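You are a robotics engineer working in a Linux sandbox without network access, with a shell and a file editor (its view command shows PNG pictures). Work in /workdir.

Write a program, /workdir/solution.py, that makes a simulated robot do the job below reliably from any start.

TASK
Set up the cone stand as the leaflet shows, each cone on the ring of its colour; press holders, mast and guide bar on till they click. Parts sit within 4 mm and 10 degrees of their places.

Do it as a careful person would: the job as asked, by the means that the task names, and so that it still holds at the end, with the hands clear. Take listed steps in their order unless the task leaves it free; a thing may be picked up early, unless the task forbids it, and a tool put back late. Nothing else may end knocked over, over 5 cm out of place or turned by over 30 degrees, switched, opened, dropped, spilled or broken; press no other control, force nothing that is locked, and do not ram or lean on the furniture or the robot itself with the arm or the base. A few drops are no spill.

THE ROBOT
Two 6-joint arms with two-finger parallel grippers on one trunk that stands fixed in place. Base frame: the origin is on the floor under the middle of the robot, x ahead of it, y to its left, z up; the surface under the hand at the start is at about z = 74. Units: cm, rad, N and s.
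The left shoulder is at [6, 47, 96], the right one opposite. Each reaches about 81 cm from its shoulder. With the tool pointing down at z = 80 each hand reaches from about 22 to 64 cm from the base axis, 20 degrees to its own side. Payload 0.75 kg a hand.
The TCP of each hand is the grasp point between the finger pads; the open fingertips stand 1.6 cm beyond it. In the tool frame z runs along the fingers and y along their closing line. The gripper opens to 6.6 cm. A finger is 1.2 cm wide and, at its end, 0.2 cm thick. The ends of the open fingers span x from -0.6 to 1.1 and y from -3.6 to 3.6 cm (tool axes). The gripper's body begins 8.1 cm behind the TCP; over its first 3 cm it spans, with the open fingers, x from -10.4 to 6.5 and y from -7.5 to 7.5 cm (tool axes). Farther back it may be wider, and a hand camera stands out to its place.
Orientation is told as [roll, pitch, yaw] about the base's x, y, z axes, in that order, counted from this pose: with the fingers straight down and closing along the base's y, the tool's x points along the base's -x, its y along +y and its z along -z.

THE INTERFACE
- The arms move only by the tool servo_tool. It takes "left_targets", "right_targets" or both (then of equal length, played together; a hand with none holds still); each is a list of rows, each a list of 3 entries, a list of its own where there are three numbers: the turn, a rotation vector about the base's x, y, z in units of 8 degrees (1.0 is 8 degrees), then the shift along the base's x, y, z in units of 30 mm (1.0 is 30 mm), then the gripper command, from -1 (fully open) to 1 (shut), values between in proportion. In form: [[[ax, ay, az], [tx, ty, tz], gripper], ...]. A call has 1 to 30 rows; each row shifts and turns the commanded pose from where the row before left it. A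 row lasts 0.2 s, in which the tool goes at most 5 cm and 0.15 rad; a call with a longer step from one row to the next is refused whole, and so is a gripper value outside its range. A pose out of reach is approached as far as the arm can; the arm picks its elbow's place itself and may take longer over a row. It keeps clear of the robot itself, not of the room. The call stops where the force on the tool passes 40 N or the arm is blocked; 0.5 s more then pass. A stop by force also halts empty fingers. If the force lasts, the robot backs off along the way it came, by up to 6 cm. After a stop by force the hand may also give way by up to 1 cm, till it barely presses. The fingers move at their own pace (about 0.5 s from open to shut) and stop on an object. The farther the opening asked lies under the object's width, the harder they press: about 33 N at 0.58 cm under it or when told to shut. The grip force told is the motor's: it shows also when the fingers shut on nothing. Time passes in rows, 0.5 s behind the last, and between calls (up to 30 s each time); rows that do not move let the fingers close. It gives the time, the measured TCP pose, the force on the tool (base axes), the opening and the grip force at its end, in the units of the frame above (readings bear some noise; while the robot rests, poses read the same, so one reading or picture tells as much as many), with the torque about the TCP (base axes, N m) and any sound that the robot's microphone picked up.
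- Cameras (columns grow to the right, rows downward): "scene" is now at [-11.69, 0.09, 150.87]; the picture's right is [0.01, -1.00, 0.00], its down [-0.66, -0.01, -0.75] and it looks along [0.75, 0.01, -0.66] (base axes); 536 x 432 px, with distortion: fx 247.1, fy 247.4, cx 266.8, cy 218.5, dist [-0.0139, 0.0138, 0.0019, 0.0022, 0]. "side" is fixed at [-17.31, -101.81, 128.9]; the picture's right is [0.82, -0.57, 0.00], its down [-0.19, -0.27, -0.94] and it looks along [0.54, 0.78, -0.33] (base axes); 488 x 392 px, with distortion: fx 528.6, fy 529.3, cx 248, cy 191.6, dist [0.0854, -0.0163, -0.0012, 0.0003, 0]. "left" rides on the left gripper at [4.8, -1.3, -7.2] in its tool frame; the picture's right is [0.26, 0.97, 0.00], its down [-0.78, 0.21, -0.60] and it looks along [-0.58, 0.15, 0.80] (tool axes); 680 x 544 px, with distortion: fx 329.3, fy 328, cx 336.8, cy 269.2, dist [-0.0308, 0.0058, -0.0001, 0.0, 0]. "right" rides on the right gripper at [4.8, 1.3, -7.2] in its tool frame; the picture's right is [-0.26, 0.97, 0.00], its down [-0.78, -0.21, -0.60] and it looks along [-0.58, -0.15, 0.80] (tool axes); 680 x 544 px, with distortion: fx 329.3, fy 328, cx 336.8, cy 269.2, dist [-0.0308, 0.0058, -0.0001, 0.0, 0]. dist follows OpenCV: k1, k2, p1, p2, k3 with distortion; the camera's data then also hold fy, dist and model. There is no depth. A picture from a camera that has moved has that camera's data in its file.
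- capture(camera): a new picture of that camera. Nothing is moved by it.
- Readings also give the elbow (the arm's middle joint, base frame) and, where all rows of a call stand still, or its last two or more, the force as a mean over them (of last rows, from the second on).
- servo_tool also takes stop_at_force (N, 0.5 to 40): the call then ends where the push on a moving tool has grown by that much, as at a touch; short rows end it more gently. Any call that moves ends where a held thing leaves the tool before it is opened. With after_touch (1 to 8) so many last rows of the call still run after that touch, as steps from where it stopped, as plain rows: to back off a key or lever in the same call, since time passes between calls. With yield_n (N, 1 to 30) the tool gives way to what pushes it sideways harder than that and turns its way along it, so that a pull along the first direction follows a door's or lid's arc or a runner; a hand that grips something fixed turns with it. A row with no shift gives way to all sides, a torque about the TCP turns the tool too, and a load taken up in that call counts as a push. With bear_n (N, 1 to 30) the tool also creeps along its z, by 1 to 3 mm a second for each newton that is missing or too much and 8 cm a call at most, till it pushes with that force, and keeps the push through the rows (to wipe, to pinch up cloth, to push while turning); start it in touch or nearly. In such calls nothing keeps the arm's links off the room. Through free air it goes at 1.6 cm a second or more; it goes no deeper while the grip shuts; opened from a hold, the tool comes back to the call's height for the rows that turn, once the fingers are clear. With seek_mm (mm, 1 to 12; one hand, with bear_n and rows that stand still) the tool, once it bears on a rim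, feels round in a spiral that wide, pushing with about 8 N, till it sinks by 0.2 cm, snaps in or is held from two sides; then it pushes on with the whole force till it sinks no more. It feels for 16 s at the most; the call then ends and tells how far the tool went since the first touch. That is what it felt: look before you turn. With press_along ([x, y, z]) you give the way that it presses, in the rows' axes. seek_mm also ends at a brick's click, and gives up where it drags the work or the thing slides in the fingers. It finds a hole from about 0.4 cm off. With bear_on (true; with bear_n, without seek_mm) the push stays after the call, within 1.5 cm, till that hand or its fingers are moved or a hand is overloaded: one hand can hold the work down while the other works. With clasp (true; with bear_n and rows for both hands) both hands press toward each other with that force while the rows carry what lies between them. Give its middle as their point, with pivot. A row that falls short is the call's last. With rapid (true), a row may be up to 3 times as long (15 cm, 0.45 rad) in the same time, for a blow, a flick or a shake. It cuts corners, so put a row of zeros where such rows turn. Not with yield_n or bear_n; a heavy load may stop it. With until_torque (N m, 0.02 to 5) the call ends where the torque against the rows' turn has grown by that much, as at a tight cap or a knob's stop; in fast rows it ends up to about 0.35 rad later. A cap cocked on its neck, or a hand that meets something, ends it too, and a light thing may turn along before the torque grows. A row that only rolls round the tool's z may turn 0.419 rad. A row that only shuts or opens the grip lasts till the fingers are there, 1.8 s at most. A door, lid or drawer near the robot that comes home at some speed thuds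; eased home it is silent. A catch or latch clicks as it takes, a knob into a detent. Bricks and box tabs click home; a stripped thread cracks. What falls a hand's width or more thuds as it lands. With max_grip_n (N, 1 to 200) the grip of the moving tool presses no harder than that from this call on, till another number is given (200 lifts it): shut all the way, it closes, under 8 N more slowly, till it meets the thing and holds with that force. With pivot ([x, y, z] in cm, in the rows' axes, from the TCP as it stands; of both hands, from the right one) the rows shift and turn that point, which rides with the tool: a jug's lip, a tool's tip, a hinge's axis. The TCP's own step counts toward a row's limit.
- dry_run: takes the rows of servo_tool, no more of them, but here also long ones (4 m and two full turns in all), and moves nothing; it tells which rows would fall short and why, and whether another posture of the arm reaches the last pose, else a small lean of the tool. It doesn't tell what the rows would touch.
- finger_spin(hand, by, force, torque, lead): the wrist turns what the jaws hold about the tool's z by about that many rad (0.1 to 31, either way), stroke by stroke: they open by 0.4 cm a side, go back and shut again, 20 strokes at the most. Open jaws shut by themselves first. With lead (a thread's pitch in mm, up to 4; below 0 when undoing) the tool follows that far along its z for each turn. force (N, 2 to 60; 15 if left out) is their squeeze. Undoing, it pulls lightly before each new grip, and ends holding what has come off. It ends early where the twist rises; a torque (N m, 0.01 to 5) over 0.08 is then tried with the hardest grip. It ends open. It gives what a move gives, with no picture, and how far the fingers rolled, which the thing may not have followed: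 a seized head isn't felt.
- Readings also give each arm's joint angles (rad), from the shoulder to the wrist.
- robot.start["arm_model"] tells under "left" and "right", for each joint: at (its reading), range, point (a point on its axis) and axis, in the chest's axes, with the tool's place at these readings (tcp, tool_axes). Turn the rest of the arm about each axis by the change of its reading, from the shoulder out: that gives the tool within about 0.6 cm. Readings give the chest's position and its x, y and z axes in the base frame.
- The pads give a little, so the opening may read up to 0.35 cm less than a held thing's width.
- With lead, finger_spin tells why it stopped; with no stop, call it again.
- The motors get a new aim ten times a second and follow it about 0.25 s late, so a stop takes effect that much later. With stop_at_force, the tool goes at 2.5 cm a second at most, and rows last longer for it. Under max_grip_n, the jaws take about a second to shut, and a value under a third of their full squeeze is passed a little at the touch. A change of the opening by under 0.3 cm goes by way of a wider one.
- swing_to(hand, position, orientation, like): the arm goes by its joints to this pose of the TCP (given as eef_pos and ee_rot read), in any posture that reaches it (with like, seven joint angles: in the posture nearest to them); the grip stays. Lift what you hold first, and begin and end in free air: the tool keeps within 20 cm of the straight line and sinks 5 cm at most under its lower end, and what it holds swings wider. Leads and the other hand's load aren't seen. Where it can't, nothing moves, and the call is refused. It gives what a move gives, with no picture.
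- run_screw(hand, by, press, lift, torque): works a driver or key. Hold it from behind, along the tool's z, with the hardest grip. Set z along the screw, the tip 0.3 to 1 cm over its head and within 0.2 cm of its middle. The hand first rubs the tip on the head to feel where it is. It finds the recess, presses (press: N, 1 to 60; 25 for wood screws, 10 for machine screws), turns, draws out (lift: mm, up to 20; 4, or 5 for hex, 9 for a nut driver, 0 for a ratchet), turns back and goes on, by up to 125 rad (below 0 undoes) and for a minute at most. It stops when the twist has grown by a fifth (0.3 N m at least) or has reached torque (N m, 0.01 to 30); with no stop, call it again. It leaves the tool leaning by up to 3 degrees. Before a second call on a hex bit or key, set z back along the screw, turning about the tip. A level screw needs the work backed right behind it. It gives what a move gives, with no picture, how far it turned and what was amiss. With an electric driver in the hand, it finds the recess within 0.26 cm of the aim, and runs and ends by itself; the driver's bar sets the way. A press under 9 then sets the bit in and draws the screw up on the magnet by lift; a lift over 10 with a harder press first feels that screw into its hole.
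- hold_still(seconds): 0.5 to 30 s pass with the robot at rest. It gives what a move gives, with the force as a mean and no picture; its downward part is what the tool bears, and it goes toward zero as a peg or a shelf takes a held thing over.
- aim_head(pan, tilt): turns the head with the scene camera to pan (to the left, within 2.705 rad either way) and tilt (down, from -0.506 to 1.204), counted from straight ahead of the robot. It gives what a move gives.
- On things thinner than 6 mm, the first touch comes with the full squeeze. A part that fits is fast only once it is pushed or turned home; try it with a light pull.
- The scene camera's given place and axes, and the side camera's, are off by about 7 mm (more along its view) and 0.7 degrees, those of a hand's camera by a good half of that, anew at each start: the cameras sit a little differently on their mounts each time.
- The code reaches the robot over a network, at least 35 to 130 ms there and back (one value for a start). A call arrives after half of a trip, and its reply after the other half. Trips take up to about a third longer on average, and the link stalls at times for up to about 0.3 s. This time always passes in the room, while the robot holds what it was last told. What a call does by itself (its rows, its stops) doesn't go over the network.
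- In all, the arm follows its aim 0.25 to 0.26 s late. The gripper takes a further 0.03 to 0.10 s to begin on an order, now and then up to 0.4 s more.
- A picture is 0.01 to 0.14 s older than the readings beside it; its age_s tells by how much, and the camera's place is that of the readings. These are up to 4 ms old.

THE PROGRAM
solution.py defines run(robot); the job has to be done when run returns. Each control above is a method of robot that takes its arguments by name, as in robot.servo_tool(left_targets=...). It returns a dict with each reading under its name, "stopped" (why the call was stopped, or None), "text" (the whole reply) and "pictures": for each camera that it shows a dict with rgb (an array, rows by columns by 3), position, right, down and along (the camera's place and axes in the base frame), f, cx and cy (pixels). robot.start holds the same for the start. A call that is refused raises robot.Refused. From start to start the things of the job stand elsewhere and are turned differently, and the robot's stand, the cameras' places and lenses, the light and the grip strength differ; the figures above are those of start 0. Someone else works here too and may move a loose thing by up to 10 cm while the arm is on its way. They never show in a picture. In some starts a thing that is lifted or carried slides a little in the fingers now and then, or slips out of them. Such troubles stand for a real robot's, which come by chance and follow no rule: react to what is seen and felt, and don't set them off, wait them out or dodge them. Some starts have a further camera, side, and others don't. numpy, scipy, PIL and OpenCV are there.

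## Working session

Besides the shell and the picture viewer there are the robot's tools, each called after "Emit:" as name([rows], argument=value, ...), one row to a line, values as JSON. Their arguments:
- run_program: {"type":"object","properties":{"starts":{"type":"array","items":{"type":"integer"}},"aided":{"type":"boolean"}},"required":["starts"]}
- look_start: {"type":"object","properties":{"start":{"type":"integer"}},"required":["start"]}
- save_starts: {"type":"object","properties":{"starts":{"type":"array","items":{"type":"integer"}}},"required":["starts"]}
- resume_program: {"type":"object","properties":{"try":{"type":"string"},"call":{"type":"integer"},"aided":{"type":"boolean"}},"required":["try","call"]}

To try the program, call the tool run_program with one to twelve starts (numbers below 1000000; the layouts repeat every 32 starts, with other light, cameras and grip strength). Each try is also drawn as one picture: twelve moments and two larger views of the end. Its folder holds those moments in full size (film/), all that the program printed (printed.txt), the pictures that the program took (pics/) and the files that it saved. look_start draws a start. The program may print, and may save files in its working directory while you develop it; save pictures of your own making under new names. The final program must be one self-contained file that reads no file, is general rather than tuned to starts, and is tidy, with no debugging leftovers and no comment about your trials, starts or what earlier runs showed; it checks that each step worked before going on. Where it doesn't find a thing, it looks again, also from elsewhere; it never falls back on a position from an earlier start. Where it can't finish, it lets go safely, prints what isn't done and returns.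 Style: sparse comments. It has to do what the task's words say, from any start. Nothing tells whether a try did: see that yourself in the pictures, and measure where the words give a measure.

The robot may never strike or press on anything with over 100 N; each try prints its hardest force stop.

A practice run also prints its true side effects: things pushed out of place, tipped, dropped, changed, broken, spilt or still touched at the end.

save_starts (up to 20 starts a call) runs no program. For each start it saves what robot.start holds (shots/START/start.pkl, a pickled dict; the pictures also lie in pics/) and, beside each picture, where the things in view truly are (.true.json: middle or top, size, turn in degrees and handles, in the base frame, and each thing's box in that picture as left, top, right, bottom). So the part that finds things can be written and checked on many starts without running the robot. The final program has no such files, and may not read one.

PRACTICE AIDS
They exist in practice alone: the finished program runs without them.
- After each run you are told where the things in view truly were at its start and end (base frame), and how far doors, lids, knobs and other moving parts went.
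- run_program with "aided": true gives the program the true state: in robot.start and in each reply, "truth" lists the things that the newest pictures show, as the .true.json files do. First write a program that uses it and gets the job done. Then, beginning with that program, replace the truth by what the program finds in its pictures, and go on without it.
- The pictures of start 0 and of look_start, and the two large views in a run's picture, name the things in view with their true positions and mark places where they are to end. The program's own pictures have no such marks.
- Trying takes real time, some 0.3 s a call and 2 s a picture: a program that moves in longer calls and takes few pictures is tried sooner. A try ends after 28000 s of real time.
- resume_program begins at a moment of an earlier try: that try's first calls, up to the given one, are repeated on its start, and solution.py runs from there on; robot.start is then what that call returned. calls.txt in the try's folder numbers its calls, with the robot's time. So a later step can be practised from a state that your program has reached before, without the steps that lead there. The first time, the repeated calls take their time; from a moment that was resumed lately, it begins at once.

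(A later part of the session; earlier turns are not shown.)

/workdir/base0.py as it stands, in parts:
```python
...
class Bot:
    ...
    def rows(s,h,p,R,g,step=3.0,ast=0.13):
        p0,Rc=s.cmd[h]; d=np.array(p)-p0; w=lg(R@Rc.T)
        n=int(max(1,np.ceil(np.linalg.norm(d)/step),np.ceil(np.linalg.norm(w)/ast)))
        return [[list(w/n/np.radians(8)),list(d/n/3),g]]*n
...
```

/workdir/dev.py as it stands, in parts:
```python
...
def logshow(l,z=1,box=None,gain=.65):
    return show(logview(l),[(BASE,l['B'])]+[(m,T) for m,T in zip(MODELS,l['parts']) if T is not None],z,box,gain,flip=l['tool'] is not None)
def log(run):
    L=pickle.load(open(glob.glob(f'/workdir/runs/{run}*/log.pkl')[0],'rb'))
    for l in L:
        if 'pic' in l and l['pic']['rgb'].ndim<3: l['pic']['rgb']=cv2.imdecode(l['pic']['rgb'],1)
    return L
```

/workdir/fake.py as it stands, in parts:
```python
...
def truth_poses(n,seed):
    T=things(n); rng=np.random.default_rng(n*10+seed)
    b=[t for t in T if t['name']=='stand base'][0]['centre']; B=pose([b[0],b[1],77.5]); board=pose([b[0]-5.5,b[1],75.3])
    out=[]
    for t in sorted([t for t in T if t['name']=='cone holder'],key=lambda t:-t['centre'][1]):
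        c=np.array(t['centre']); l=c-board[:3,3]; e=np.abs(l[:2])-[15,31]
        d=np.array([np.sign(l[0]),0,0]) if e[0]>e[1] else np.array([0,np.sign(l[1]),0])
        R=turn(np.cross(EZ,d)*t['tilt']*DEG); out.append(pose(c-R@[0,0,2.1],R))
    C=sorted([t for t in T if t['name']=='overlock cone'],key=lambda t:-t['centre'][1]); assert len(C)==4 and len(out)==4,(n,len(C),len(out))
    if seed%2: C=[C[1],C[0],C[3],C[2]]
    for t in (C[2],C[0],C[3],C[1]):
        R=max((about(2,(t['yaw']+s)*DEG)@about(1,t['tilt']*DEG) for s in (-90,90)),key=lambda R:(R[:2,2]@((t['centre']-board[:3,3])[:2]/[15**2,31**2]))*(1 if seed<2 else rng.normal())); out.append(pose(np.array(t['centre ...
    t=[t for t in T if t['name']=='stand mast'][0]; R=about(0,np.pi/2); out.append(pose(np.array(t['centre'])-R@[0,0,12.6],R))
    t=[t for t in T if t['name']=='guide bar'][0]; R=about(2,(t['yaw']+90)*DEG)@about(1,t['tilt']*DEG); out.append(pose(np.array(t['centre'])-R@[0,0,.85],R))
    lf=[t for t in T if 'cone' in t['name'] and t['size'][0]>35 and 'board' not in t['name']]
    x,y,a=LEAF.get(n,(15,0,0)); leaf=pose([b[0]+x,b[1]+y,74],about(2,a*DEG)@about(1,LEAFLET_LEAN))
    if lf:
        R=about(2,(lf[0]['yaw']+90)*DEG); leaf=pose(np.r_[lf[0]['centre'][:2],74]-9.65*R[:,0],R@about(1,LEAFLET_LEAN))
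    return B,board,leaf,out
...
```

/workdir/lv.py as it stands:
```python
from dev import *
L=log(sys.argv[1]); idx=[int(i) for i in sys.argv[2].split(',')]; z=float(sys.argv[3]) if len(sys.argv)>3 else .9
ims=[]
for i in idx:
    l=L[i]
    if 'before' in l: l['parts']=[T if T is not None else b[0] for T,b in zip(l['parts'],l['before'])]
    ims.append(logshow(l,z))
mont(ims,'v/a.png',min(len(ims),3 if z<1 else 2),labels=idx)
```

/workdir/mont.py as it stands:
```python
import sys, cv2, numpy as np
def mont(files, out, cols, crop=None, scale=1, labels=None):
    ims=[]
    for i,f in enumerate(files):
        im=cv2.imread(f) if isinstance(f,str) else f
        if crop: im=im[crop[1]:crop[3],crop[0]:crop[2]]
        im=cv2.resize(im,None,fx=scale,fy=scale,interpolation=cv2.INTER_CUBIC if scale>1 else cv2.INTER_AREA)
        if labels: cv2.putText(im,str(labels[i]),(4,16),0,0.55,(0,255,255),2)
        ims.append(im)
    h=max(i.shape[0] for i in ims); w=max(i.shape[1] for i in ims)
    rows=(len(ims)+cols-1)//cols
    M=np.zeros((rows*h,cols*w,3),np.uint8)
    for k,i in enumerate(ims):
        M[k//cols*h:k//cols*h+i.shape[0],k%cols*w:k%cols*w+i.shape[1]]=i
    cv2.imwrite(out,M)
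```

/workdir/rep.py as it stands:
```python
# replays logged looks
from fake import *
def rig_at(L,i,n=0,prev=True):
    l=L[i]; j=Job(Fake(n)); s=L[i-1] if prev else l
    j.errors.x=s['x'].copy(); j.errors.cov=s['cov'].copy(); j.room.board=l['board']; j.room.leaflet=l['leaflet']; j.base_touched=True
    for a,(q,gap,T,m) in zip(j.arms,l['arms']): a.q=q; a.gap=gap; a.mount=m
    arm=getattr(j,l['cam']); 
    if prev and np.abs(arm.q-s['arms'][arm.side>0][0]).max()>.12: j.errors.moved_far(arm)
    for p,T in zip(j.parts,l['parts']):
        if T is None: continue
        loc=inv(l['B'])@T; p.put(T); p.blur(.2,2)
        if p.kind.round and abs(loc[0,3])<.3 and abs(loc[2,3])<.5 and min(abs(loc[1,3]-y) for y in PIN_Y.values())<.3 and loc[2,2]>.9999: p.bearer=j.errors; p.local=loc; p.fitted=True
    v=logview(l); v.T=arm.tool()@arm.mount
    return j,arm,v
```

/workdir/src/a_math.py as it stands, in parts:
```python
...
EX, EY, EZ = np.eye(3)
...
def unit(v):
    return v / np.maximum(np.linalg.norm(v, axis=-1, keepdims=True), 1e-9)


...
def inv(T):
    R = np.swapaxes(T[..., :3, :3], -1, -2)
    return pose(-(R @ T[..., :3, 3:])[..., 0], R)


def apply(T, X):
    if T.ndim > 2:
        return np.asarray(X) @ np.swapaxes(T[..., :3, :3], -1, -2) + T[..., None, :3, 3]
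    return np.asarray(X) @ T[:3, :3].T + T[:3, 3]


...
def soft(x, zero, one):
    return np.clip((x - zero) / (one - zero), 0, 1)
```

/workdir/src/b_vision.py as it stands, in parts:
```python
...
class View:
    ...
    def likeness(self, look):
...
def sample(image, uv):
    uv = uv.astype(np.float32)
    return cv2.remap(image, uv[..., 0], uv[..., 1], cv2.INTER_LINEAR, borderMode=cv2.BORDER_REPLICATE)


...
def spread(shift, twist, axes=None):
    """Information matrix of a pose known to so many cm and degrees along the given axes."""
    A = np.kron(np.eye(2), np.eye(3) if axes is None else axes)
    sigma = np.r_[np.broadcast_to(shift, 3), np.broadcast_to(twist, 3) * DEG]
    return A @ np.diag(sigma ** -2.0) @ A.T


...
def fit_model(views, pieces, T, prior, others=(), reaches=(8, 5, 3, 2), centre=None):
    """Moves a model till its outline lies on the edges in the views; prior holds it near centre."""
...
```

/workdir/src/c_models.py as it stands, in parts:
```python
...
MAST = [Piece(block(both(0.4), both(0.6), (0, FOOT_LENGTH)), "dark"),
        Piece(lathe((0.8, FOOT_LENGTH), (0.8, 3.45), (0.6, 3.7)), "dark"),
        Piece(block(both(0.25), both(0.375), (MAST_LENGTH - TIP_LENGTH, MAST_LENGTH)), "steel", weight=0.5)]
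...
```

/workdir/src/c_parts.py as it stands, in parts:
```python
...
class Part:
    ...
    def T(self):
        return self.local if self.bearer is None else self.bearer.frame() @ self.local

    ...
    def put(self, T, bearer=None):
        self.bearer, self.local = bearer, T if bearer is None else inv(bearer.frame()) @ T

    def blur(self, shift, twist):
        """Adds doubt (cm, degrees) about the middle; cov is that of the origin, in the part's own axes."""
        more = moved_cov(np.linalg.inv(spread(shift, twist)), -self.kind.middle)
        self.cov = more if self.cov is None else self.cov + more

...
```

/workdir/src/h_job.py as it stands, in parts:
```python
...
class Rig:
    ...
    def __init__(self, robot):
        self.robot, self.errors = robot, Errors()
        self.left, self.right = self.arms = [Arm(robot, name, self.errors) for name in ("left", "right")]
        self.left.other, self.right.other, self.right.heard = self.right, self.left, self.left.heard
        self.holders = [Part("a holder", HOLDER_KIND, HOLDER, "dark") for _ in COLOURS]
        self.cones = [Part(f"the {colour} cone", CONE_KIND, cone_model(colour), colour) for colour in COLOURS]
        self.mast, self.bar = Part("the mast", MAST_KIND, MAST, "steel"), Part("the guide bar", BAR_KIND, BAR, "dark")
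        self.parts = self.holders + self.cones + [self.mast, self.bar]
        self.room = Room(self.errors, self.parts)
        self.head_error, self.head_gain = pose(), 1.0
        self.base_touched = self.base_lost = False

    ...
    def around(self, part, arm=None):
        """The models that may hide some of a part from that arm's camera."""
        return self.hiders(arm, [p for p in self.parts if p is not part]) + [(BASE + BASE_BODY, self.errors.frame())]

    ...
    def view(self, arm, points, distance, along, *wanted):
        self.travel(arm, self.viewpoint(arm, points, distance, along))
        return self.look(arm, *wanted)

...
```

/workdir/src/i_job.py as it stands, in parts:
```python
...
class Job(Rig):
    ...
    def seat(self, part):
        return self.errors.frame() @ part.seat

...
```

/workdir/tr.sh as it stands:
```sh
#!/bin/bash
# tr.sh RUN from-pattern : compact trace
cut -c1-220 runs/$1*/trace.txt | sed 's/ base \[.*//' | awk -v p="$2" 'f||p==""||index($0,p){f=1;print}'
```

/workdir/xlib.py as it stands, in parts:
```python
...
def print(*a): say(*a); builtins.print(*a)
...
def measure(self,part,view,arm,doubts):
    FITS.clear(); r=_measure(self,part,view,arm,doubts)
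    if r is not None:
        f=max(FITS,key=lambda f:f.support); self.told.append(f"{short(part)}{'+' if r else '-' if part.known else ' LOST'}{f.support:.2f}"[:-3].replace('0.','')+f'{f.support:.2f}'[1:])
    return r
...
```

View /workdir/v/a.png

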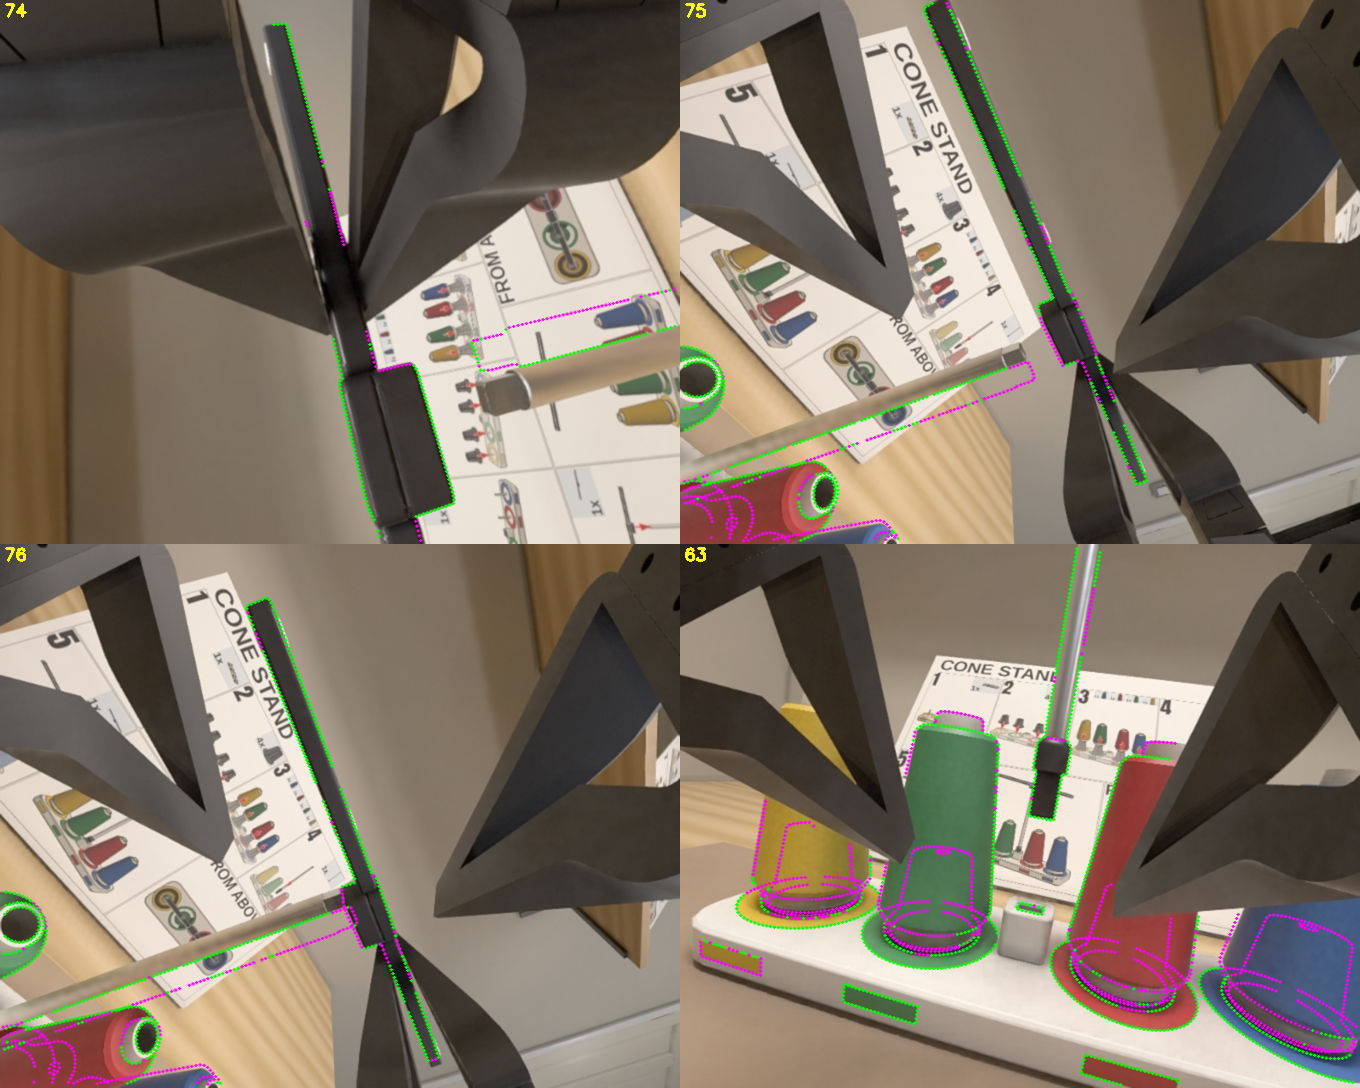

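```bash
cd /workdir && cat > t26.py <<'E'
from rep import *
import dev
G0=dev.edge_gate
def make(kind):
    def gate(view,pieces,K,inner,outer):
        g=G0(view,pieces,K,inner,outer); rows=np.array([p.look=='steel' for p in pieces])[K]
        if rows.any() and kind:
            I=lambda n:sample(view.likeness(n),inner[rows]); O=lambda n:sample(view.likeness(n),outer[rows])
            dark=soft(O('level')-I('level'),0.02,0.2)
            if kind==1: g[rows]=0.25+0.75*dark
            if kind==2: g[rows]=np.maximum(g[rows]*(1-.7*I('white')),dark)
            if kind==3: g[rows]=np.maximum(g[rows]*(1-.7*I('white')),dark*O('white'))
            if kind==4: g[rows]=0.1+0.9*dark
        return g
    return gate
def truth(l,name): return np.array([t for t in l['truth'] if name in t['name']][0]['centre'])
res={k:[] for k in range(5)}
for run,n in (('019',0),('020',14)):
    L=log(run); last=None
    for i,l in enumerate(L):
        if l['tool'] is None or l['parts'][9] is None or l['parts'][9][2,3]<100 or abs(l['parts'][9][0,3]-l['B'][0,3])>3: continue
        if last is not None and np.abs(l['tool']-last).max()<.3: continue
        last=l['tool']; s=f"{run} {i} {l['cam'][0]}"
        eb=apply(l['parts'][9],[0,0,.85])-truth(l,'guide bar')
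        for k in res:
            dev.edge_gate=make(k); j,arm,v=rig_at(L,i,n,False); m=j.mast; m.put(j.seat(m),j.errors); m.cov=None; m.blur(.1,.3); m.fitted=True
            F=[]; 
            r=j.measure(m,v,arm,[(.25,.3)]); top=apply(m.T,[0,0,24.2]); e=top-truth(l,'stand mast')-[0,0,11.6]-eb
            lat=unit(np.cross(top-v.eye,EZ)); f=fit_model([v],MAST,m.T,spread(.01,.01),j.around(m,arm),(2,))
            s+=f" | {'+' if r else '-'}{f.support:.2f} {e@lat:5.2f} {e@np.cross(EZ,lat):5.2f}"; res[k].append((bool(r),e@lat))
        print(s)
E
python3 t26.py 2>&1 | tail -50
```

```text
019 98 l | -0.30  0.11  0.10 | +0.84 -0.14 -0.01 | +0.77 -0.14 -0.00 | +0.75 -0.14 -0.01 | +0.73 -0.14 -0.01
019 99 r | +0.90 -0.92 -1.12 | +0.88 -0.93 -1.11 | +0.79 -0.93 -1.11 | +0.80 -0.93 -1.12 | +0.60 -0.94 -1.09
019 101 l | +0.92 -0.36 -0.52 | +0.97 -0.23 -0.56 | +0.83 -0.23 -0.56 | +0.86 -0.23 -0.56 | +0.86 -0.23 -0.56
019 108 r | +1.00 -0.03 -0.02 | +0.84 -0.65  0.01 | +0.84 -0.64  0.01 | +1.00 -0.03 -0.02 | +0.76 -0.64  0.01
019 109 l | +0.71 -0.07 -0.02 | +0.92 -0.06  0.00 | +0.88 -0.06  0.00 | +0.89 -0.06  0.00 | +0.82 -0.06  0.00
019 124 r | +1.00  0.23  0.32 | +1.00  0.23  0.33 | +1.00  0.23  0.33 | +1.00  0.23  0.32 | +0.74  0.23  0.33
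019 125 r | +0.98 -0.14  0.66 | +0.98 -0.14  0.66 | +0.98 -0.14  0.67 | +0.98 -0.13  0.66 | +0.80 -0.13  0.66
019 126 l | +0.70  0.03 -0.39 | +0.95  0.03 -0.37 | +0.92  0.03 -0.38 | +0.92  0.04 -0.38 | +0.86  0.03 -0.37
019 141 r | +0.99  0.19  0.20 | +0.99  0.19  0.20 | +0.99  0.19  0.19 | +0.99  0.19  0.19 | +0.78  0.19  0.19
019 142 r | +0.98  0.03  0.76 | +0.98  0.03  0.76 | +0.98  0.03  0.76 | +0.98  0.03  0.76 | +0.84  0.03  0.76
019 143 l | +0.71 -0.10  0.20 | +0.93 -0.10  0.21 | +0.89 -0.09  0.21 | +0.90 -0.09  0.21 | +0.85 -0.09  0.21
019 149 l | +0.68 -0.05  0.01 | +0.93 -0.05  0.05 | +0.89 -0.05  0.05 | +0.89 -0.05  0.04 | +0.86 -0.05  0.04
019 158 r | +1.00 -0.19  0.04 | +0.45 -0.73  0.03 | +0.50 -0.73  0.03 | +0.79 -0.40  0.00 | +0.45 -0.72  0.03
019 159 r | +0.98 -0.19 -0.04 | +0.68 -0.74  0.02 | +0.70 -0.75  0.02 | +0.68 -0.75  0.02 | +0.70 -0.74  0.02
019 160 l | +0.69  0.03 -0.25 | +0.94  0.03 -0.22 | +0.90  0.03 -0.22 | +0.90  0.03 -0.22 | +0.87  0.03 -0.22
019 163 l | +0.64 -0.03 -0.09 | +0.91 -0.03 -0.08 | +0.88 -0.03 -0.08 | +0.88 -0.03 -0.08 | +0.82 -0.03 -0.08
019 175 r | -0.42  0.01 -0.00 | -0.37  0.01 -0.00 | -0.42  0.01 -0.00 | -0.42  0.01 -0.00 | -0.37  0.01 -0.00
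019 176 r | +0.99  0.05  0.05 | +1.00  0.05  0.05 | +1.00  0.05  0.05 | +0.99  0.05  0.04 | +0.74  0.05  0.05
019 177 l | +0.46  0.29  0.15 | +0.85  0.01  0.17 | +0.82  0.01  0.17 | +0.85  0.01  0.17 | +0.80  0.01  0.17
019 180 l | +0.46  0.17  0.19 | +0.87 -0.13  0.21 | +0.85 -0.13  0.21 | +0.85 -0.13  0.21 | +0.80 -0.13  0.21
019 184 l | +0.45  0.02  0.47 | +0.83 -0.28  0.49 | +0.81 -0.28  0.49 | +0.81 -0.28  0.49 | +0.77 -0.28  0.49
020 71 r | -0.20  0.06 -0.65 | +0.97  0.19 -0.63 | +0.92  0.19 -0.64 | +0.93  0.19 -0.64 | +0.74  0.19 -0.62
020 72 l | +0.79  0.03  0.07 | +0.95  0.04  0.08 | +0.87  0.03  0.07 | +0.87  0.04  0.06 | +0.78  0.04  0.07
020 77 l | +0.75 -0.00 -0.06 | +0.92  0.00 -0.05 | +0.89  0.00 -0.06 | +0.89  0.00 -0.05 | +0.81  0.00 -0.05
020 83 r | +0.71  0.17 -0.60 | +0.95  0.18 -0.61 | +0.90  0.18 -0.61 | +0.91  0.18 -0.62 | +0.81  0.18 -0.60
020 84 r | -0.33 -0.03 -0.62 | +0.95  0.19 -0.62 | +0.92  0.19 -0.63 | +0.91  0.19 -0.63 | +0.67  0.19 -0.61
020 85 l | +0.85  0.02  0.07 | +0.96  0.03  0.11 | +0.94  0.03  0.11 | +0.93  0.03  0.11 | +0.91  0.03  0.11
020 97 l | +0.82  0.05  0.03 | +0.96  0.05  0.07 | +0.93  0.05  0.07 | +0.93  0.05  0.06 | +0.91  0.05  0.07
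020 100 r | +0.48  0.14 -0.69 | +0.90  0.16 -0.55 | +0.78  0.16 -0.56 | +0.79  0.16 -0.57 | +0.70  0.16 -0.55
020 101 r | +0.45 -0.92 -0.65 | +0.92  0.14 -0.63 | +0.89  0.14 -0.63 | +0.88  0.13 -0.63 | +0.87  0.14 -0.63
020 102 l | +0.80  0.02  0.03 | +0.95  0.02  0.05 | +0.92  0.02  0.05 | +0.92  0.03  0.05 | +0.90  0.02  0.05
020 109 l | +0.80 -0.01  0.22 | +0.97 -0.01  0.22 | +0.97 -0.01  0.22 | +0.97 -0.01  0.21 | +0.93 -0.01  0.22
020 117 r | +0.55 -0.90  0.09 | +0.91  0.08  0.05 | +0.83  0.08  0.05 | +0.83  0.08  0.05 | +0.75  0.08  0.06
020 118 r | +0.55 -0.98  0.08 | +0.94  0.01  0.03 | +0.88  0.01  0.02 | +0.87  0.01  0.02 | +0.77  0.01  0.03
020 119 l | +0.78  0.01  0.10 | +0.95  0.01  0.11 | +0.94  0.01  0.11 | +0.93  0.01  0.11 | +0.88  0.01  0.11
020 123 l | +0.80 -0.01  0.00 | +0.94 -0.01  0.01 | +0.95 -0.01  0.01 | +0.94 -0.01  0.01 | +0.88 -0.01  0.01
020 134 r | -0.33 -0.03 -0.52 | +0.95  0.08 -0.45 | +0.88  0.08 -0.46 | +0.88  0.08 -0.46 | +0.74  0.08 -0.45
020 135 r | +0.55  0.37 -0.61 | +0.96  0.15 -0.61 | +0.89  0.15 -0.62 | +0.88  0.15 -0.62 | +0.77  0.15 -0.61
020 136 l | +0.79  0.09  0.09 | +0.95  0.09  0.10 | +0.92  0.09  0.10 | +0.92  0.09  0.10 | +0.88  0.09  0.10
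020 141 l | +0.79 -0.02  0.01 | +0.97 -0.01  0.02 | +0.97 -0.01  0.02 | +0.96 -0.01  0.02 | +0.93 -0.01  0.02
020 151 r | +0.53 -0.00 -0.02 | +0.95 -0.01 -0.09 | +0.89 -0.01 -0.10 | +0.89 -0.01 -0.10 | +0.74 -0.01 -0.09
020 152 r | +0.59  0.18 -0.26 | +0.94  0.02 -0.10 | +0.91  0.02 -0.10 | +0.91  0.02 -0.10 | +0.90  0.02 -0.10
020 153 l | +0.80  0.07 -0.30 | +0.71  0.07 -0.30 | +0.57  0.07 -0.28 | +0.56  0.07 -0.28 | +0.57  0.07 -0.29
020 168 r | -0.24 -0.11 -0.07 | +0.86  0.01 -0.19 | +0.89  0.01 -0.19 | +0.89  0.01 -0.19 | +0.66  0.01 -0.18
020 169 r | +0.43 -0.36 -0.11 | +0.95 -0.01 -0.05 | +0.87 -0.01 -0.06 | +0.87 -0.01 -0.06 | +0.62 -0.01 -0.04
020 170 l | +0.85 -0.01  0.19 | +0.94 -0.01  0.16 | +0.90 -0.01  0.15 | +0.90 -0.00  0.15 | +0.81 -0.01  0.15
020 183 l | +0.80 -0.05  0.11 | +0.95 -0.05  0.12 | +0.91 -0.05  0.11 | +0.90 -0.05  0.11 | +0.83 -0.05  0.12
020 185 r | -0.23 -0.22 -0.12 | +0.96 -0.11 -0.12 | +0.90 -0.10 -0.12 | +0.90 -0.11 -0.12 | +0.72 -0.11 -0.11
020 186 r | +0.55  0.06 -0.22 | +0.91 -0.11 -0.07 | +0.85 -0.11 -0.07 | +0.85 -0.11 -0.07 | +0.86 -0.11 -0.07
020 187 l | +0.79 -0.01  0.03 | +0.96 -0.00  0.05 | +0.95 -0.00  0.05 | +0.95  0.00  0.05 | +0.92 -0.00  0.05
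```

```bash
cd /workdir && ./tr.sh 020 'choose_grip the mast' | head -78 | cut -c1-170; python3 lv.py 019 108,158,99,101 1 2>&1 | tail -3
```

```text
    choose_grip the mast: 2.67 left pinch [ 0.   0.  16.5] z [ 0.26 -0.97 -0.  ] toolz [ 0.26 -0.02 -0.96]
[215 t483 r736] take left the mast
  look 52 left base True 0.1 0.1 mas+0.97 gui+0.62 0.7s
        mas true [47.5, 5.6, 76.6] tilt 90/90 err [-0.4  -0.26  0.  ]
    slide left: F [-3.0, 5.0, 0.5] gap 3.44
    slide left: F [-2.2, 3.8, 2.0] gap 3.44
    slide left: F [-0.1, 0.9, -1.7] gap 0.89
  look 53 left base True 0.09 0.3 mas+0.95 0.2s
        mas true [47.5, 5.8, 80.2] tilt 91/91 err [-0.43 -0.29  0.01]
[223 t500 r761] insert left the mast
  look 54 left base None 0.0 0.0 mas+0.78 0.4s
        mas true [57.9, 5.2, 93.9] tilt 1/1 err [-0.36 -0.32 -0.03]
  look 55 right base True 0.05 0.2 mas+0.92 0.3s
        mas true [57.9, 5.1, 94.0] tilt 1/1 err [-0.36 -0.31  0.08]
    slide left: F [-0.1, 0.6, -1.0] gap 0.89 off [-0.16 -0.03  2.63] true [57.8, 5.6, 92.9] tilt 0/0 err [-0.37 -0.41  0.03]
    centre left the mast: F [2.4, -0.4, -1.6] gap 0.89 off [ 0.05 -0.03  2.47] true [58.1, 5.6, 92.7] tilt 0/1 err [-0.39 -0.41  0.07]
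    slide left: F [0.8, 0.3, 2.2] gap 0.89 off [ 0.15 -0.2   2.03] true [57.9, 5.6, 92.3] tilt 0/1 err [-0.28 -0.4   0.03]
  look 56 right base True 0.02 0.1 mas+0.90 0.3s
        mas true [57.9, 5.6, 92.3] tilt 0/0 err [-0.13 -0.37  0.1 ]
    slide left: F [-1.1, 0.3, -1.0] gap 0.89 off [ 0.29 -0.06  3.43] true [58.0, 5.6, 93.5] tilt 0/0 err [-0.19 -0.41  0.23]
  look 57 right base True 0.01 0.1 mas+0.90 0.4s
        mas true [58.0, 5.6, 93.6] tilt 0/2 err [-0.2  -0.39 -0.01]
    slide left: F [-2.3, 0.8, -1.8] gap 0.89 off [-0.12 -0.11  2.76] true [57.6, 5.4, 93.1] tilt 1/0 err [-0.19 -0.34 -0.04]
    centre left the mast: F [0.1, 0.2, -0.3] gap 0.89 off [ 0.02 -0.03  2.7 ] true [57.8, 5.5, 93.0] tilt 1/0 err [-0.23 -0.32  0.  ]
    slide left: F [-0.7, 0.1, 5.1] gap 0.89 off [ 0.34 -0.32  2.19] true [57.9, 5.5, 92.5] tilt 2/1 err [-0.16 -0.38 -0.02]
  look 58 right base True 0.12 0.2 mas+0.90 0.3s
        mas true [57.9, 5.5, 92.5] tilt 2/1 err [ 0.03 -0.42  0.01]
    slide left: F [0.0, 0.0, -1.9] gap 0.89 off [ 0.36 -0.1   3.25] true [58.0, 5.5, 93.5] tilt 2/1 err [-0.06 -0.46  0.05]
  look 59 right base False 0.0 0.0 mas+0.92 0.3s
        mas true [58.0, 5.5, 93.5] tilt 2/0 err [-0.14 -0.44  0.11]
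  look 60 right base True 0.42 0.6 mas+0.93 0.3s
        mas true [58.0, 5.5, 93.6] tilt 2/0 err [-0.17 -0.96  0.04]
    slide left: F [3.8, -1.3, -2.4] gap 0.89 off [ 0.18 -0.1   2.79] true [57.7, 5.5, 93.0] tilt 2/0 err [-0.13 -0.98  0.09]
    centre left the mast: F [1.0, -2.2, -0.1] gap 0.89 off [0.07 0.04 2.86] true [57.5, 5.6, 93.1] tilt 2/1 err [-0.12 -0.98  0.06]
    slide left: F [-2.2, 1.1, 0.8] gap 0.89 off [-0.   -0.17  1.88] true [57.5, 5.5, 92.1] tilt 2/1 err [-0.14 -1.02  0.08]
  look 61 right base True 0.04 0.1 mas+0.88 0.3s
        mas true [57.4, 5.5, 92.1] tilt 2/1 err [-0.11 -1.05  0.03]
    slide left: F [1.9, -1.2, -2.7] gap 0.89 off [0.01 0.05 2.98] true [57.5, 5.4, 93.2] tilt 2/1 err [-0.22 -0.99  0.08]
  look 62 right base True 0.25 0.4 mas+0.95 0.3s
        mas true [57.5, 5.4, 93.3] tilt 2/0 err [-0.09 -1.32  0.02]
    slide left: F [0.6, -1.0, -0.9] gap 0.89 off [0.28 0.03 2.73] true [57.8, 5.5, 93.0] tilt 2/0 err [-0.1  -1.34  0.03]
    centre left the mast: F [0.6, -1.0, -0.9] gap 0.89 off [0.28 0.03 2.73] true [57.8, 5.5, 93.0] tilt 2/0 err [-0.1  -1.34  0.03]
    slide left: F [-1.0, 0.3, 3.5] gap 0.89 off [ 0.5  -0.23  2.26] true [57.8, 5.6, 92.5] tilt 3/1 err [-0.02 -1.43  0.06]
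  look 63 right base True 0.66 1.1 mas+0.87 0.7s
        mas true [57.8, 5.6, 92.5] tilt 3/2 err [ 0.04 -2.17  0.11]
    slide left: F [-1.8, 1.1, -1.1] gap 0.89 off [0.46 0.03 3.2 ] true [57.8, 5.5, 93.3] tilt 3/1 err [-0.03 -2.11  0.19]
  look 64 right base True 0.26 0.5 mas+0.90 0.5s
        mas true [57.8, 5.5, 93.4] tilt 3/1 err [-0.14 -1.81  0.01]
    slide left: F [-0.6, 1.1, -0.4] gap 0.89 off [-0.45  0.01  2.42] true [57.3, 5.5, 92.7] tilt 1/1 err [-0.11 -1.84  0.02]
    centre left the mast: F [-1.2, 1.3, 0.6] gap 0.89 off [-0.34  0.04  2.62] true [57.6, 5.5, 92.9] tilt 1/1 err [-0.11 -1.87  0.01]
    slide left: F [0.8, 0.3, -1.8] gap 0.89 off [ 0.01 -0.02  1.29] true [57.6, 5.5, 91.6] tilt 1/0 err [-0.14 -1.79 -0.01]
  look 65 right base True 0.44 0.8 mas+0.82 0.4s
        mas true [57.6, 5.5, 91.6] tilt 1/1 err [-0.16 -1.23 -0.02]
    slide left: F [-0.6, -0.4, -0.6] gap 0.89 off [ 0.13 -0.05  0.56] true [57.6, 5.5, 90.8] tilt 2/1 err [-0.17 -1.29  0.06]
    >> heard snap stopped None
    press left the mast: F [5.1, -3.2, 12.2] gap 0.89 off [ 0.1   0.11 -0.  ] true [57.6, 5.6, 90.3] tilt 1/0 err [-0.13 -1.28 -0.  ]
    slide left: F [-0.2, -0.2, -0.5] gap 2.98
    choose_grip the guide bar: 1.62 left pinch [0.   2.6  1.25] z [ 0.  0. -1.] toolz [ 0.01  0.   -1.  ]
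[268 t584 r897] take left the guide bar
  look 66 left base True 0.01 0.0 gui+0.96 0.3s
        gui true [37.7, 6.5, 76.1] tilt 0/0 err [-0.33 -0.76 -0.03]
    slide left: F [1.4, -1.4, -0.7] gap 3.57
    slide left: F [-2.2, 1.6, -2.0] gap 3.57
    slide left: F [-1.3, 1.6, -0.3] gap 1.18
  look 67 left base None 0.0 0.0 gui+0.86 0.3s
        gui true [37.5, 6.7, 80.6] tilt 0/1 err [-0.31 -0.81 -0.13]
[276 t600 r914] hand_over left the guide bar
  look 68 left base True 0.03 0.0 gui+0.91 0.2s
        gui true [38.7, 4.6, 89.7] tilt 27/27 err [-0.34 -0.84  0.01]
[278 t604 r919] take right the guide bar
  look 69 right base True 0.1 0.2 gui+0.88 0.4s
        gui true [38.6, 4.6, 89.8] tilt 27/26 err [-0.03 -0.64 -0.15]
    slide right: F [1.3, 2.5, -1.4] gap 3.59
    slide right: F [-0.1, 1.1, -1.2] gap 3.59
    slide left: F [0.0, -0.3, -0.5] gap 3.58
  look 70 right base True 0.04 0.0 gui+0.89 0.2s
        gui true [38.6, 4.5, 89.8] tilt 26/26 err [ 0.21 -0.39 -0.25]
[287 t626 r949] insert right the guide bar
```

View /workdir/v/a.png

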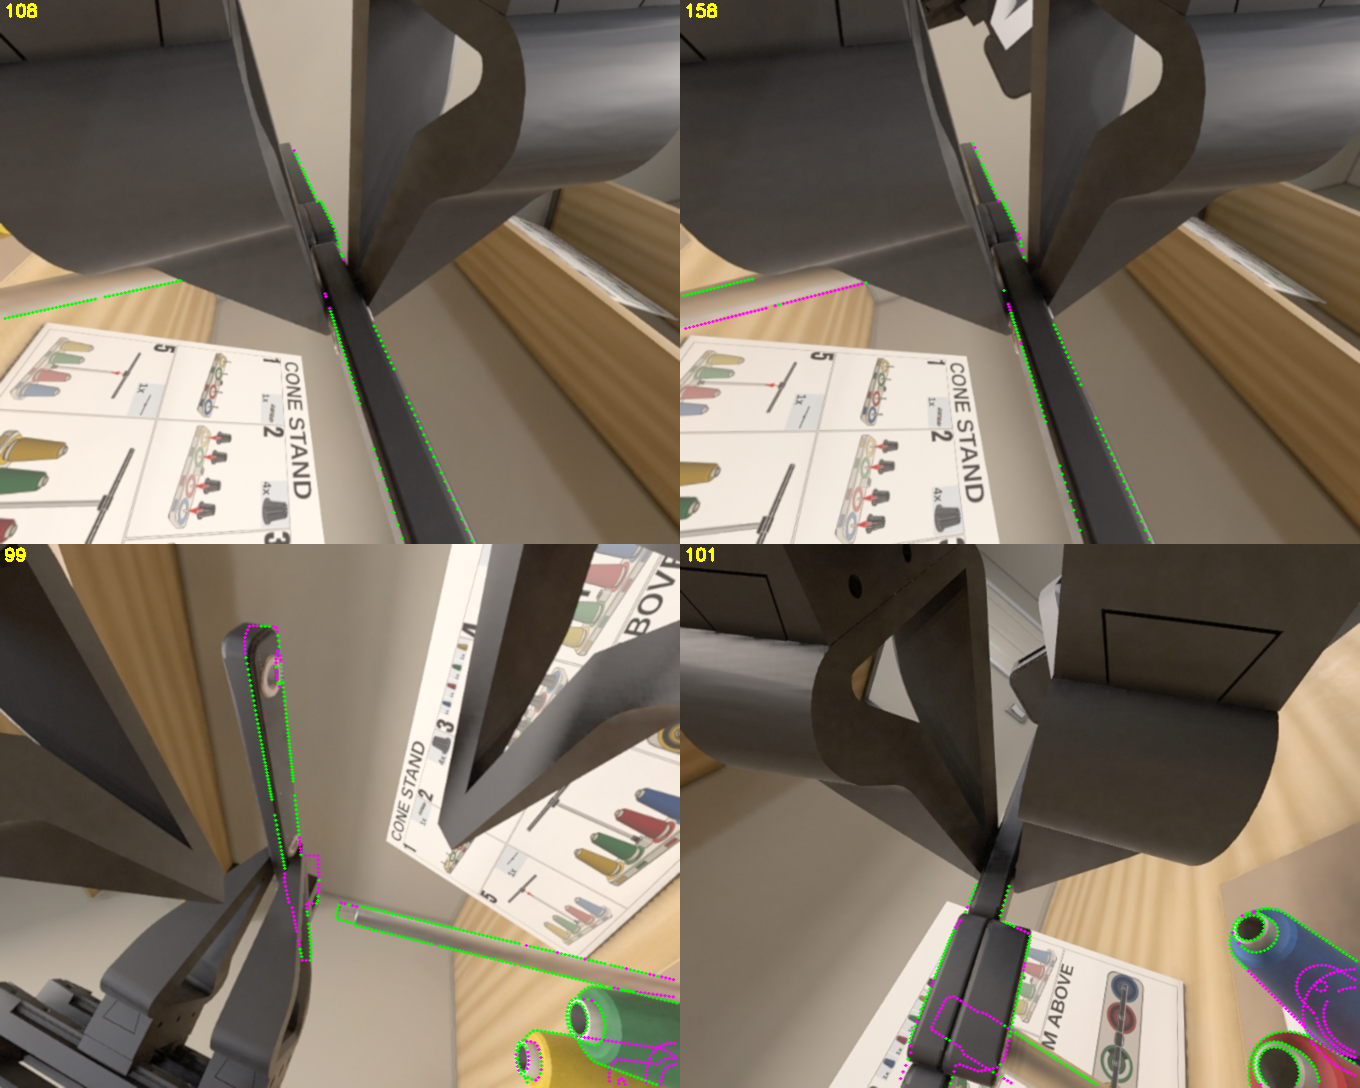

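```bash
cd /workdir && python3 - <<'E' 2>&1 | tail -40
from dev import *
for run,rg in (('020',range(53,67)),('019',range(61,70))):
  L=log(run)
  for i in rg:
    l=L[i]; t=[t for t in l['truth'] if 'mast' in t['name']][0]; b=[t for t in l['truth'] if 'stand base' in t['name']]; T=l['parts'][8]
    print(i,l['cam'],t['centre'],t['tilt'],t['yaw'],'est yaw',round(np.degrees(np.arctan2(T[1,0],T[0,0])),1),'foot',apply(inv(l['B']),T[:3,3]),'| base',b and (b[0]['centre'],b[0]['yaw']),l['x'][:2],np.degrees(l['x'][2]).round(1))
E
```

```text
53 left [47.5, 5.8, 80.2] 91 16.0 est yaw -0.8 foot [-10.29  12.9    2.92] | base ([57.9, 5.6, 78.3], -90.0) [57.48  5.17] -0.2
54 left [57.9, 5.2, 93.9] 1 -87.0 est yaw 0.6 foot [-0.23 -0.31  3.77] | base ([57.9, 5.6, 78.3], -90.0) [57.48  5.17] -0.2
55 right [57.9, 5.1, 94.0] 1 -87.0 est yaw 3.1 foot [-0.25 -0.5   3.99] | base ([57.9, 5.6, 78.3], -90.0) [57.49  5.19] -0.2
56 right [57.9, 5.6, 92.3] 0 -90.0 est yaw 0.2 foot [ 0.26 -0.03  2.3 ] | base ([57.9, 5.6, 78.3], -90.0) [57.47  5.16] -0.2
57 right [58.0, 5.6, 93.6] 0 -90.0 est yaw 2.0 foot [-0.03 -0.09  3.5 ] | base ([57.9, 5.6, 78.3], -90.0) [57.48  5.14] -0.3
58 right [57.9, 5.5, 92.5] 2 -92.0 est yaw -0.8 foot [ 0.37 -0.1   2.41] | base ([57.9, 5.6, 78.3], -90.0) [57.43  5.02] -0.5
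59 right [58.0, 5.5, 93.5] 2 -92.0 est yaw -0.3 foot [ 0.4  -0.06  3.51] | base ([57.9, 5.6, 78.3], -90.0) [57.43  5.02] -0.5
60 right [58.0, 5.5, 93.6] 2 -92.0 est yaw -1.1 foot [ 0.43 -0.07  3.54] | base ([57.9, 5.6, 78.3], -90.0) [57.42  4.54] -1.2
61 right [57.4, 5.5, 92.1] 2 -92.0 est yaw -2.3 foot [0.07 0.01 2.04] | base ([57.9, 5.6, 78.3], -90.0) [57.42  4.47] -1.2
62 right [57.5, 5.4, 93.3] 2 -92.0 est yaw -2.4 foot [-0.06 -0.07  3.22] | base ([57.9, 5.6, 78.3], -90.0) [57.46  4.16] -1.6
63 right [57.8, 5.6, 92.5] 3 -91.0 est yaw -3.7 foot [0.6  0.09 2.52] | base ([57.9, 5.6, 78.3], -90.0) [57.57  3.35] -2.7
64 right [57.8, 5.5, 93.4] 3 -92.0 est yaw -2.9 foot [ 0.39 -0.    3.32] | base ([57.9, 5.6, 78.3], -90.0) [57.53  3.68] -2.2
65 right [57.6, 5.5, 91.6] 1 -91.0 est yaw -2.1 foot [ 0.13 -0.01  1.48] | base ([57.9, 5.6, 78.3], -90.0) [57.41  4.22] -1.5
66 left [57.9, 5.6, 90.3] 0 -90.0 est yaw -1.5 foot [0.  0.  0.2] | base ([57.9, 5.6, 78.3], -90.0) [57.51  4.23] -1.5
61 right [47.4, 0.3, 80.0] 89 -108.0 est yaw -1.1 foot [-10.23  12.48   2.02] | base ([57.8, 0.5, 78.3], -90.0) [58.78 -0.01] -0.2
62 right [58.0, 0.8, 97.0] 1 94.0 est yaw -177.9 foot [0.44 0.42 6.94] | base ([57.8, 0.5, 78.3], -90.0) [58.78 -0.01] -0.2
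63 left [58.1, 0.7, 96.8] 1 94.0 est yaw -176.4 foot [0.56 0.27 6.77] | base ([57.8, 0.5, 78.3], -90.0) [58.69  0.03] -0.1
64 left [58.1, 1.0, 93.1] 4 91.0 est yaw -179.4 foot [0.07 1.05 3.09] | base ([57.8, 0.6, 78.3], -90.0) [58.81  0.17] -0.0
65 left [58.3, 1.4, 96.0] 6 92.0 est yaw -177.4 foot [1.17 1.93 6.02] | base ([57.8, 0.6, 78.3], -90.0) [58.8   0.17] -0.0
66 left [58.1, 0.8, 92.5] 2 88.0 est yaw -179.9 foot [0.25 0.4  2.39] | base ([57.8, 0.6, 78.3], -90.0) [58.76  0.16] -0.1
67 left [58.3, 1.0, 94.6] 2 88.0 est yaw 179.6 foot [0.58 0.76 4.55] | base ([57.8, 0.6, 78.3], -90.0) [58.75  0.16] -0.1
68 left [58.0, 0.6, 91.6] 1 89.0 est yaw 179.8 foot [0.21 0.03 1.47] | base ([57.8, 0.6, 78.3], -90.0) [58.73  0.16] -0.1
69 left [57.8, 0.6, 90.3] 0 88.0 est yaw 179.7 foot [0.  0.  0.2] | base ([57.8, 0.6, 78.3], -90.0) [58.7   0.09] -0.3
```

```bash
cd /workdir && ./tr.sh 020 '[287 t626' | head -34 | cut -c1-160; python3 - <<'E' 2>&1 | tail
from dev import *
ims=[]
for run,ids in (('019',(76,80,86)),('020',(72,73,76))):
    L=log(run)
    for i in ids:
        l=L[i]; ims.append(logshow(l,3,(l['parts'][9][:3,3],150,150)))
cv2.imwrite('v/a.png',np.vstack([np.hstack(ims[:3]),np.hstack(ims[3:])]))
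E
```

```text
[287 t626 r949] insert right the guide bar
  look 71 right base None 0.0 0.0 mas+0.50 gui+0.87 0.6s
        mas true [57.9, 5.6, 90.3] tilt 0/0 err [-0.35 -0.41  0.39]
        gui true [57.7, 5.8, 105.7] tilt 8/1 err [ 0.25 -1.22 -0.18]
  look 72 left base True 0.11 0.1 mas+0.62 gui+0.91 0.7s
        mas true [57.9, 5.6, 90.3] tilt 0/1 err [ 0.08 -0.47 -0.17]
        gui true [57.7, 5.8, 105.6] tilt 7/4 err [-0.37 -1.26  0.1 ]
    slide right: F [1.4, 2.3, 0.7] gap 0.71 off [-0.06 -0.02  1.31] true [58.4, 6.3, 104.0] tilt 4/0 err [-0.31 -1.28  0.06]
    centre right the guide bar: F [1.4, 2.3, 0.7] gap 0.71 off [-0.06 -0.02  1.31] true [58.4, 6.3, 104.0] tilt 4/0 err [-0.31 -1.28  0.06]
    slide right: F [-1.0, -0.5, 1.1] gap 0.71 off [-0.14 -0.15  1.  ] true [58.3, 6.2, 103.7] tilt 4/1 err [-0.29 -1.32  0.05]
  look 73 left base True 0.01 0.1 mas+0.65 gui+0.91 0.8s
        mas true [57.9, 5.6, 90.3] tilt 0/1 err [-0.02 -0.42 -0.18]
        gui true [58.3, 6.2, 103.7] tilt 4/2 err [-0.37 -1.32 -0.  ]
    slide right: F [1.8, 3.2, 0.1] gap 0.71 off [-0.02 -0.23  1.51] true [58.4, 6.1, 104.3] tilt 4/1 err [-0.34 -1.3  -0.04]
  look 74 left base True 0.01 0.0 mas+0.62 gui+0.90 0.8s
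        mas true [57.9, 5.6, 90.3] tilt 0/0 err [ 0.19 -0.6  -0.14]
        gui true [58.4, 6.1, 104.3] tilt 4/3 err [-0.35 -1.35 -0.03]
    slide right: F [1.5, 3.2, 0.3] gap 0.71 off [ 0.03 -0.22  1.24] true [58.4, 6.2, 104.1] tilt 6/1 err [-0.33 -1.33 -0.11]
    centre right the guide bar: F [1.7, 1.6, 0.3] gap 0.71 off [-0.1  -0.02  1.45] true [58.3, 6.4, 104.3] tilt 6/0 err [-0.37 -1.33 -0.1 ]
    slide right: F [-3.5, -2.6, 2.2] gap 0.71 off [-0.07 -0.18  0.97] true [58.3, 6.3, 103.7] tilt 6/1 err [-0.33 -1.41  0.02]
  look 75 left base True 0.0 0.0 mas+0.68 gui+0.91 0.6s
        mas true [57.9, 5.6, 90.3] tilt 0/0 err [-0.95 -2.13  0.33]
        gui true [58.3, 6.3, 103.7] tilt 6/1 err [-0.31 -1.34  0.01]
    slide right: F [2.2, 4.1, -0.1] gap 0.71 off [1.15 1.51 1.64] true [58.5, 6.3, 104.4] tilt 6/1 err [-0.38 -1.3  -0.01]
  look 76 left base True 0.0 0.0 mas+0.58 gui+0.91 0.6s
        mas true [57.9, 5.6, 90.3] tilt 0/0 err [ 0.27 -0.58 -0.15]
        gui true [58.5, 6.3, 104.4] tilt 6/2 err [-0.38 -1.29  0.06]
    slide right: F [0.6, 0.3, -0.4] gap 0.71 off [ 0.07 -0.05  1.77] true [58.6, 6.3, 104.5] tilt 8/0 err [-0.42 -1.25  0.02]
    centre right the guide bar: F [2.2, 2.7, 0.2] gap 0.71 off [-0.02  0.03  1.6 ] true [58.5, 6.4, 104.2] tilt 9/0 err [-0.4  -1.27  0.15]
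    slide right: F [-1.2, 0.0, 4.6] gap 0.71 off [ 0.04 -0.04  1.01] true [58.5, 6.3, 103.7] tilt 9/1 err [-0.35 -1.27  0.06]
  look 77 left base True 0.01 0.0 mas+0.66 gui+0.89 0.6s
        mas true [57.9, 5.6, 90.3] tilt 0/2 err [-0.94 -2.18  0.25]
        gui true [58.5, 6.3, 103.7] tilt 9/2 err [-0.35 -1.35 -0.03]
    slide right: F [2.9, 3.2, 0.1] gap 0.71 off [1.64 1.29 1.7 ] true [58.7, 6.4, 104.5] tilt 9/2 err [-0.41 -1.41 -0.05]
```

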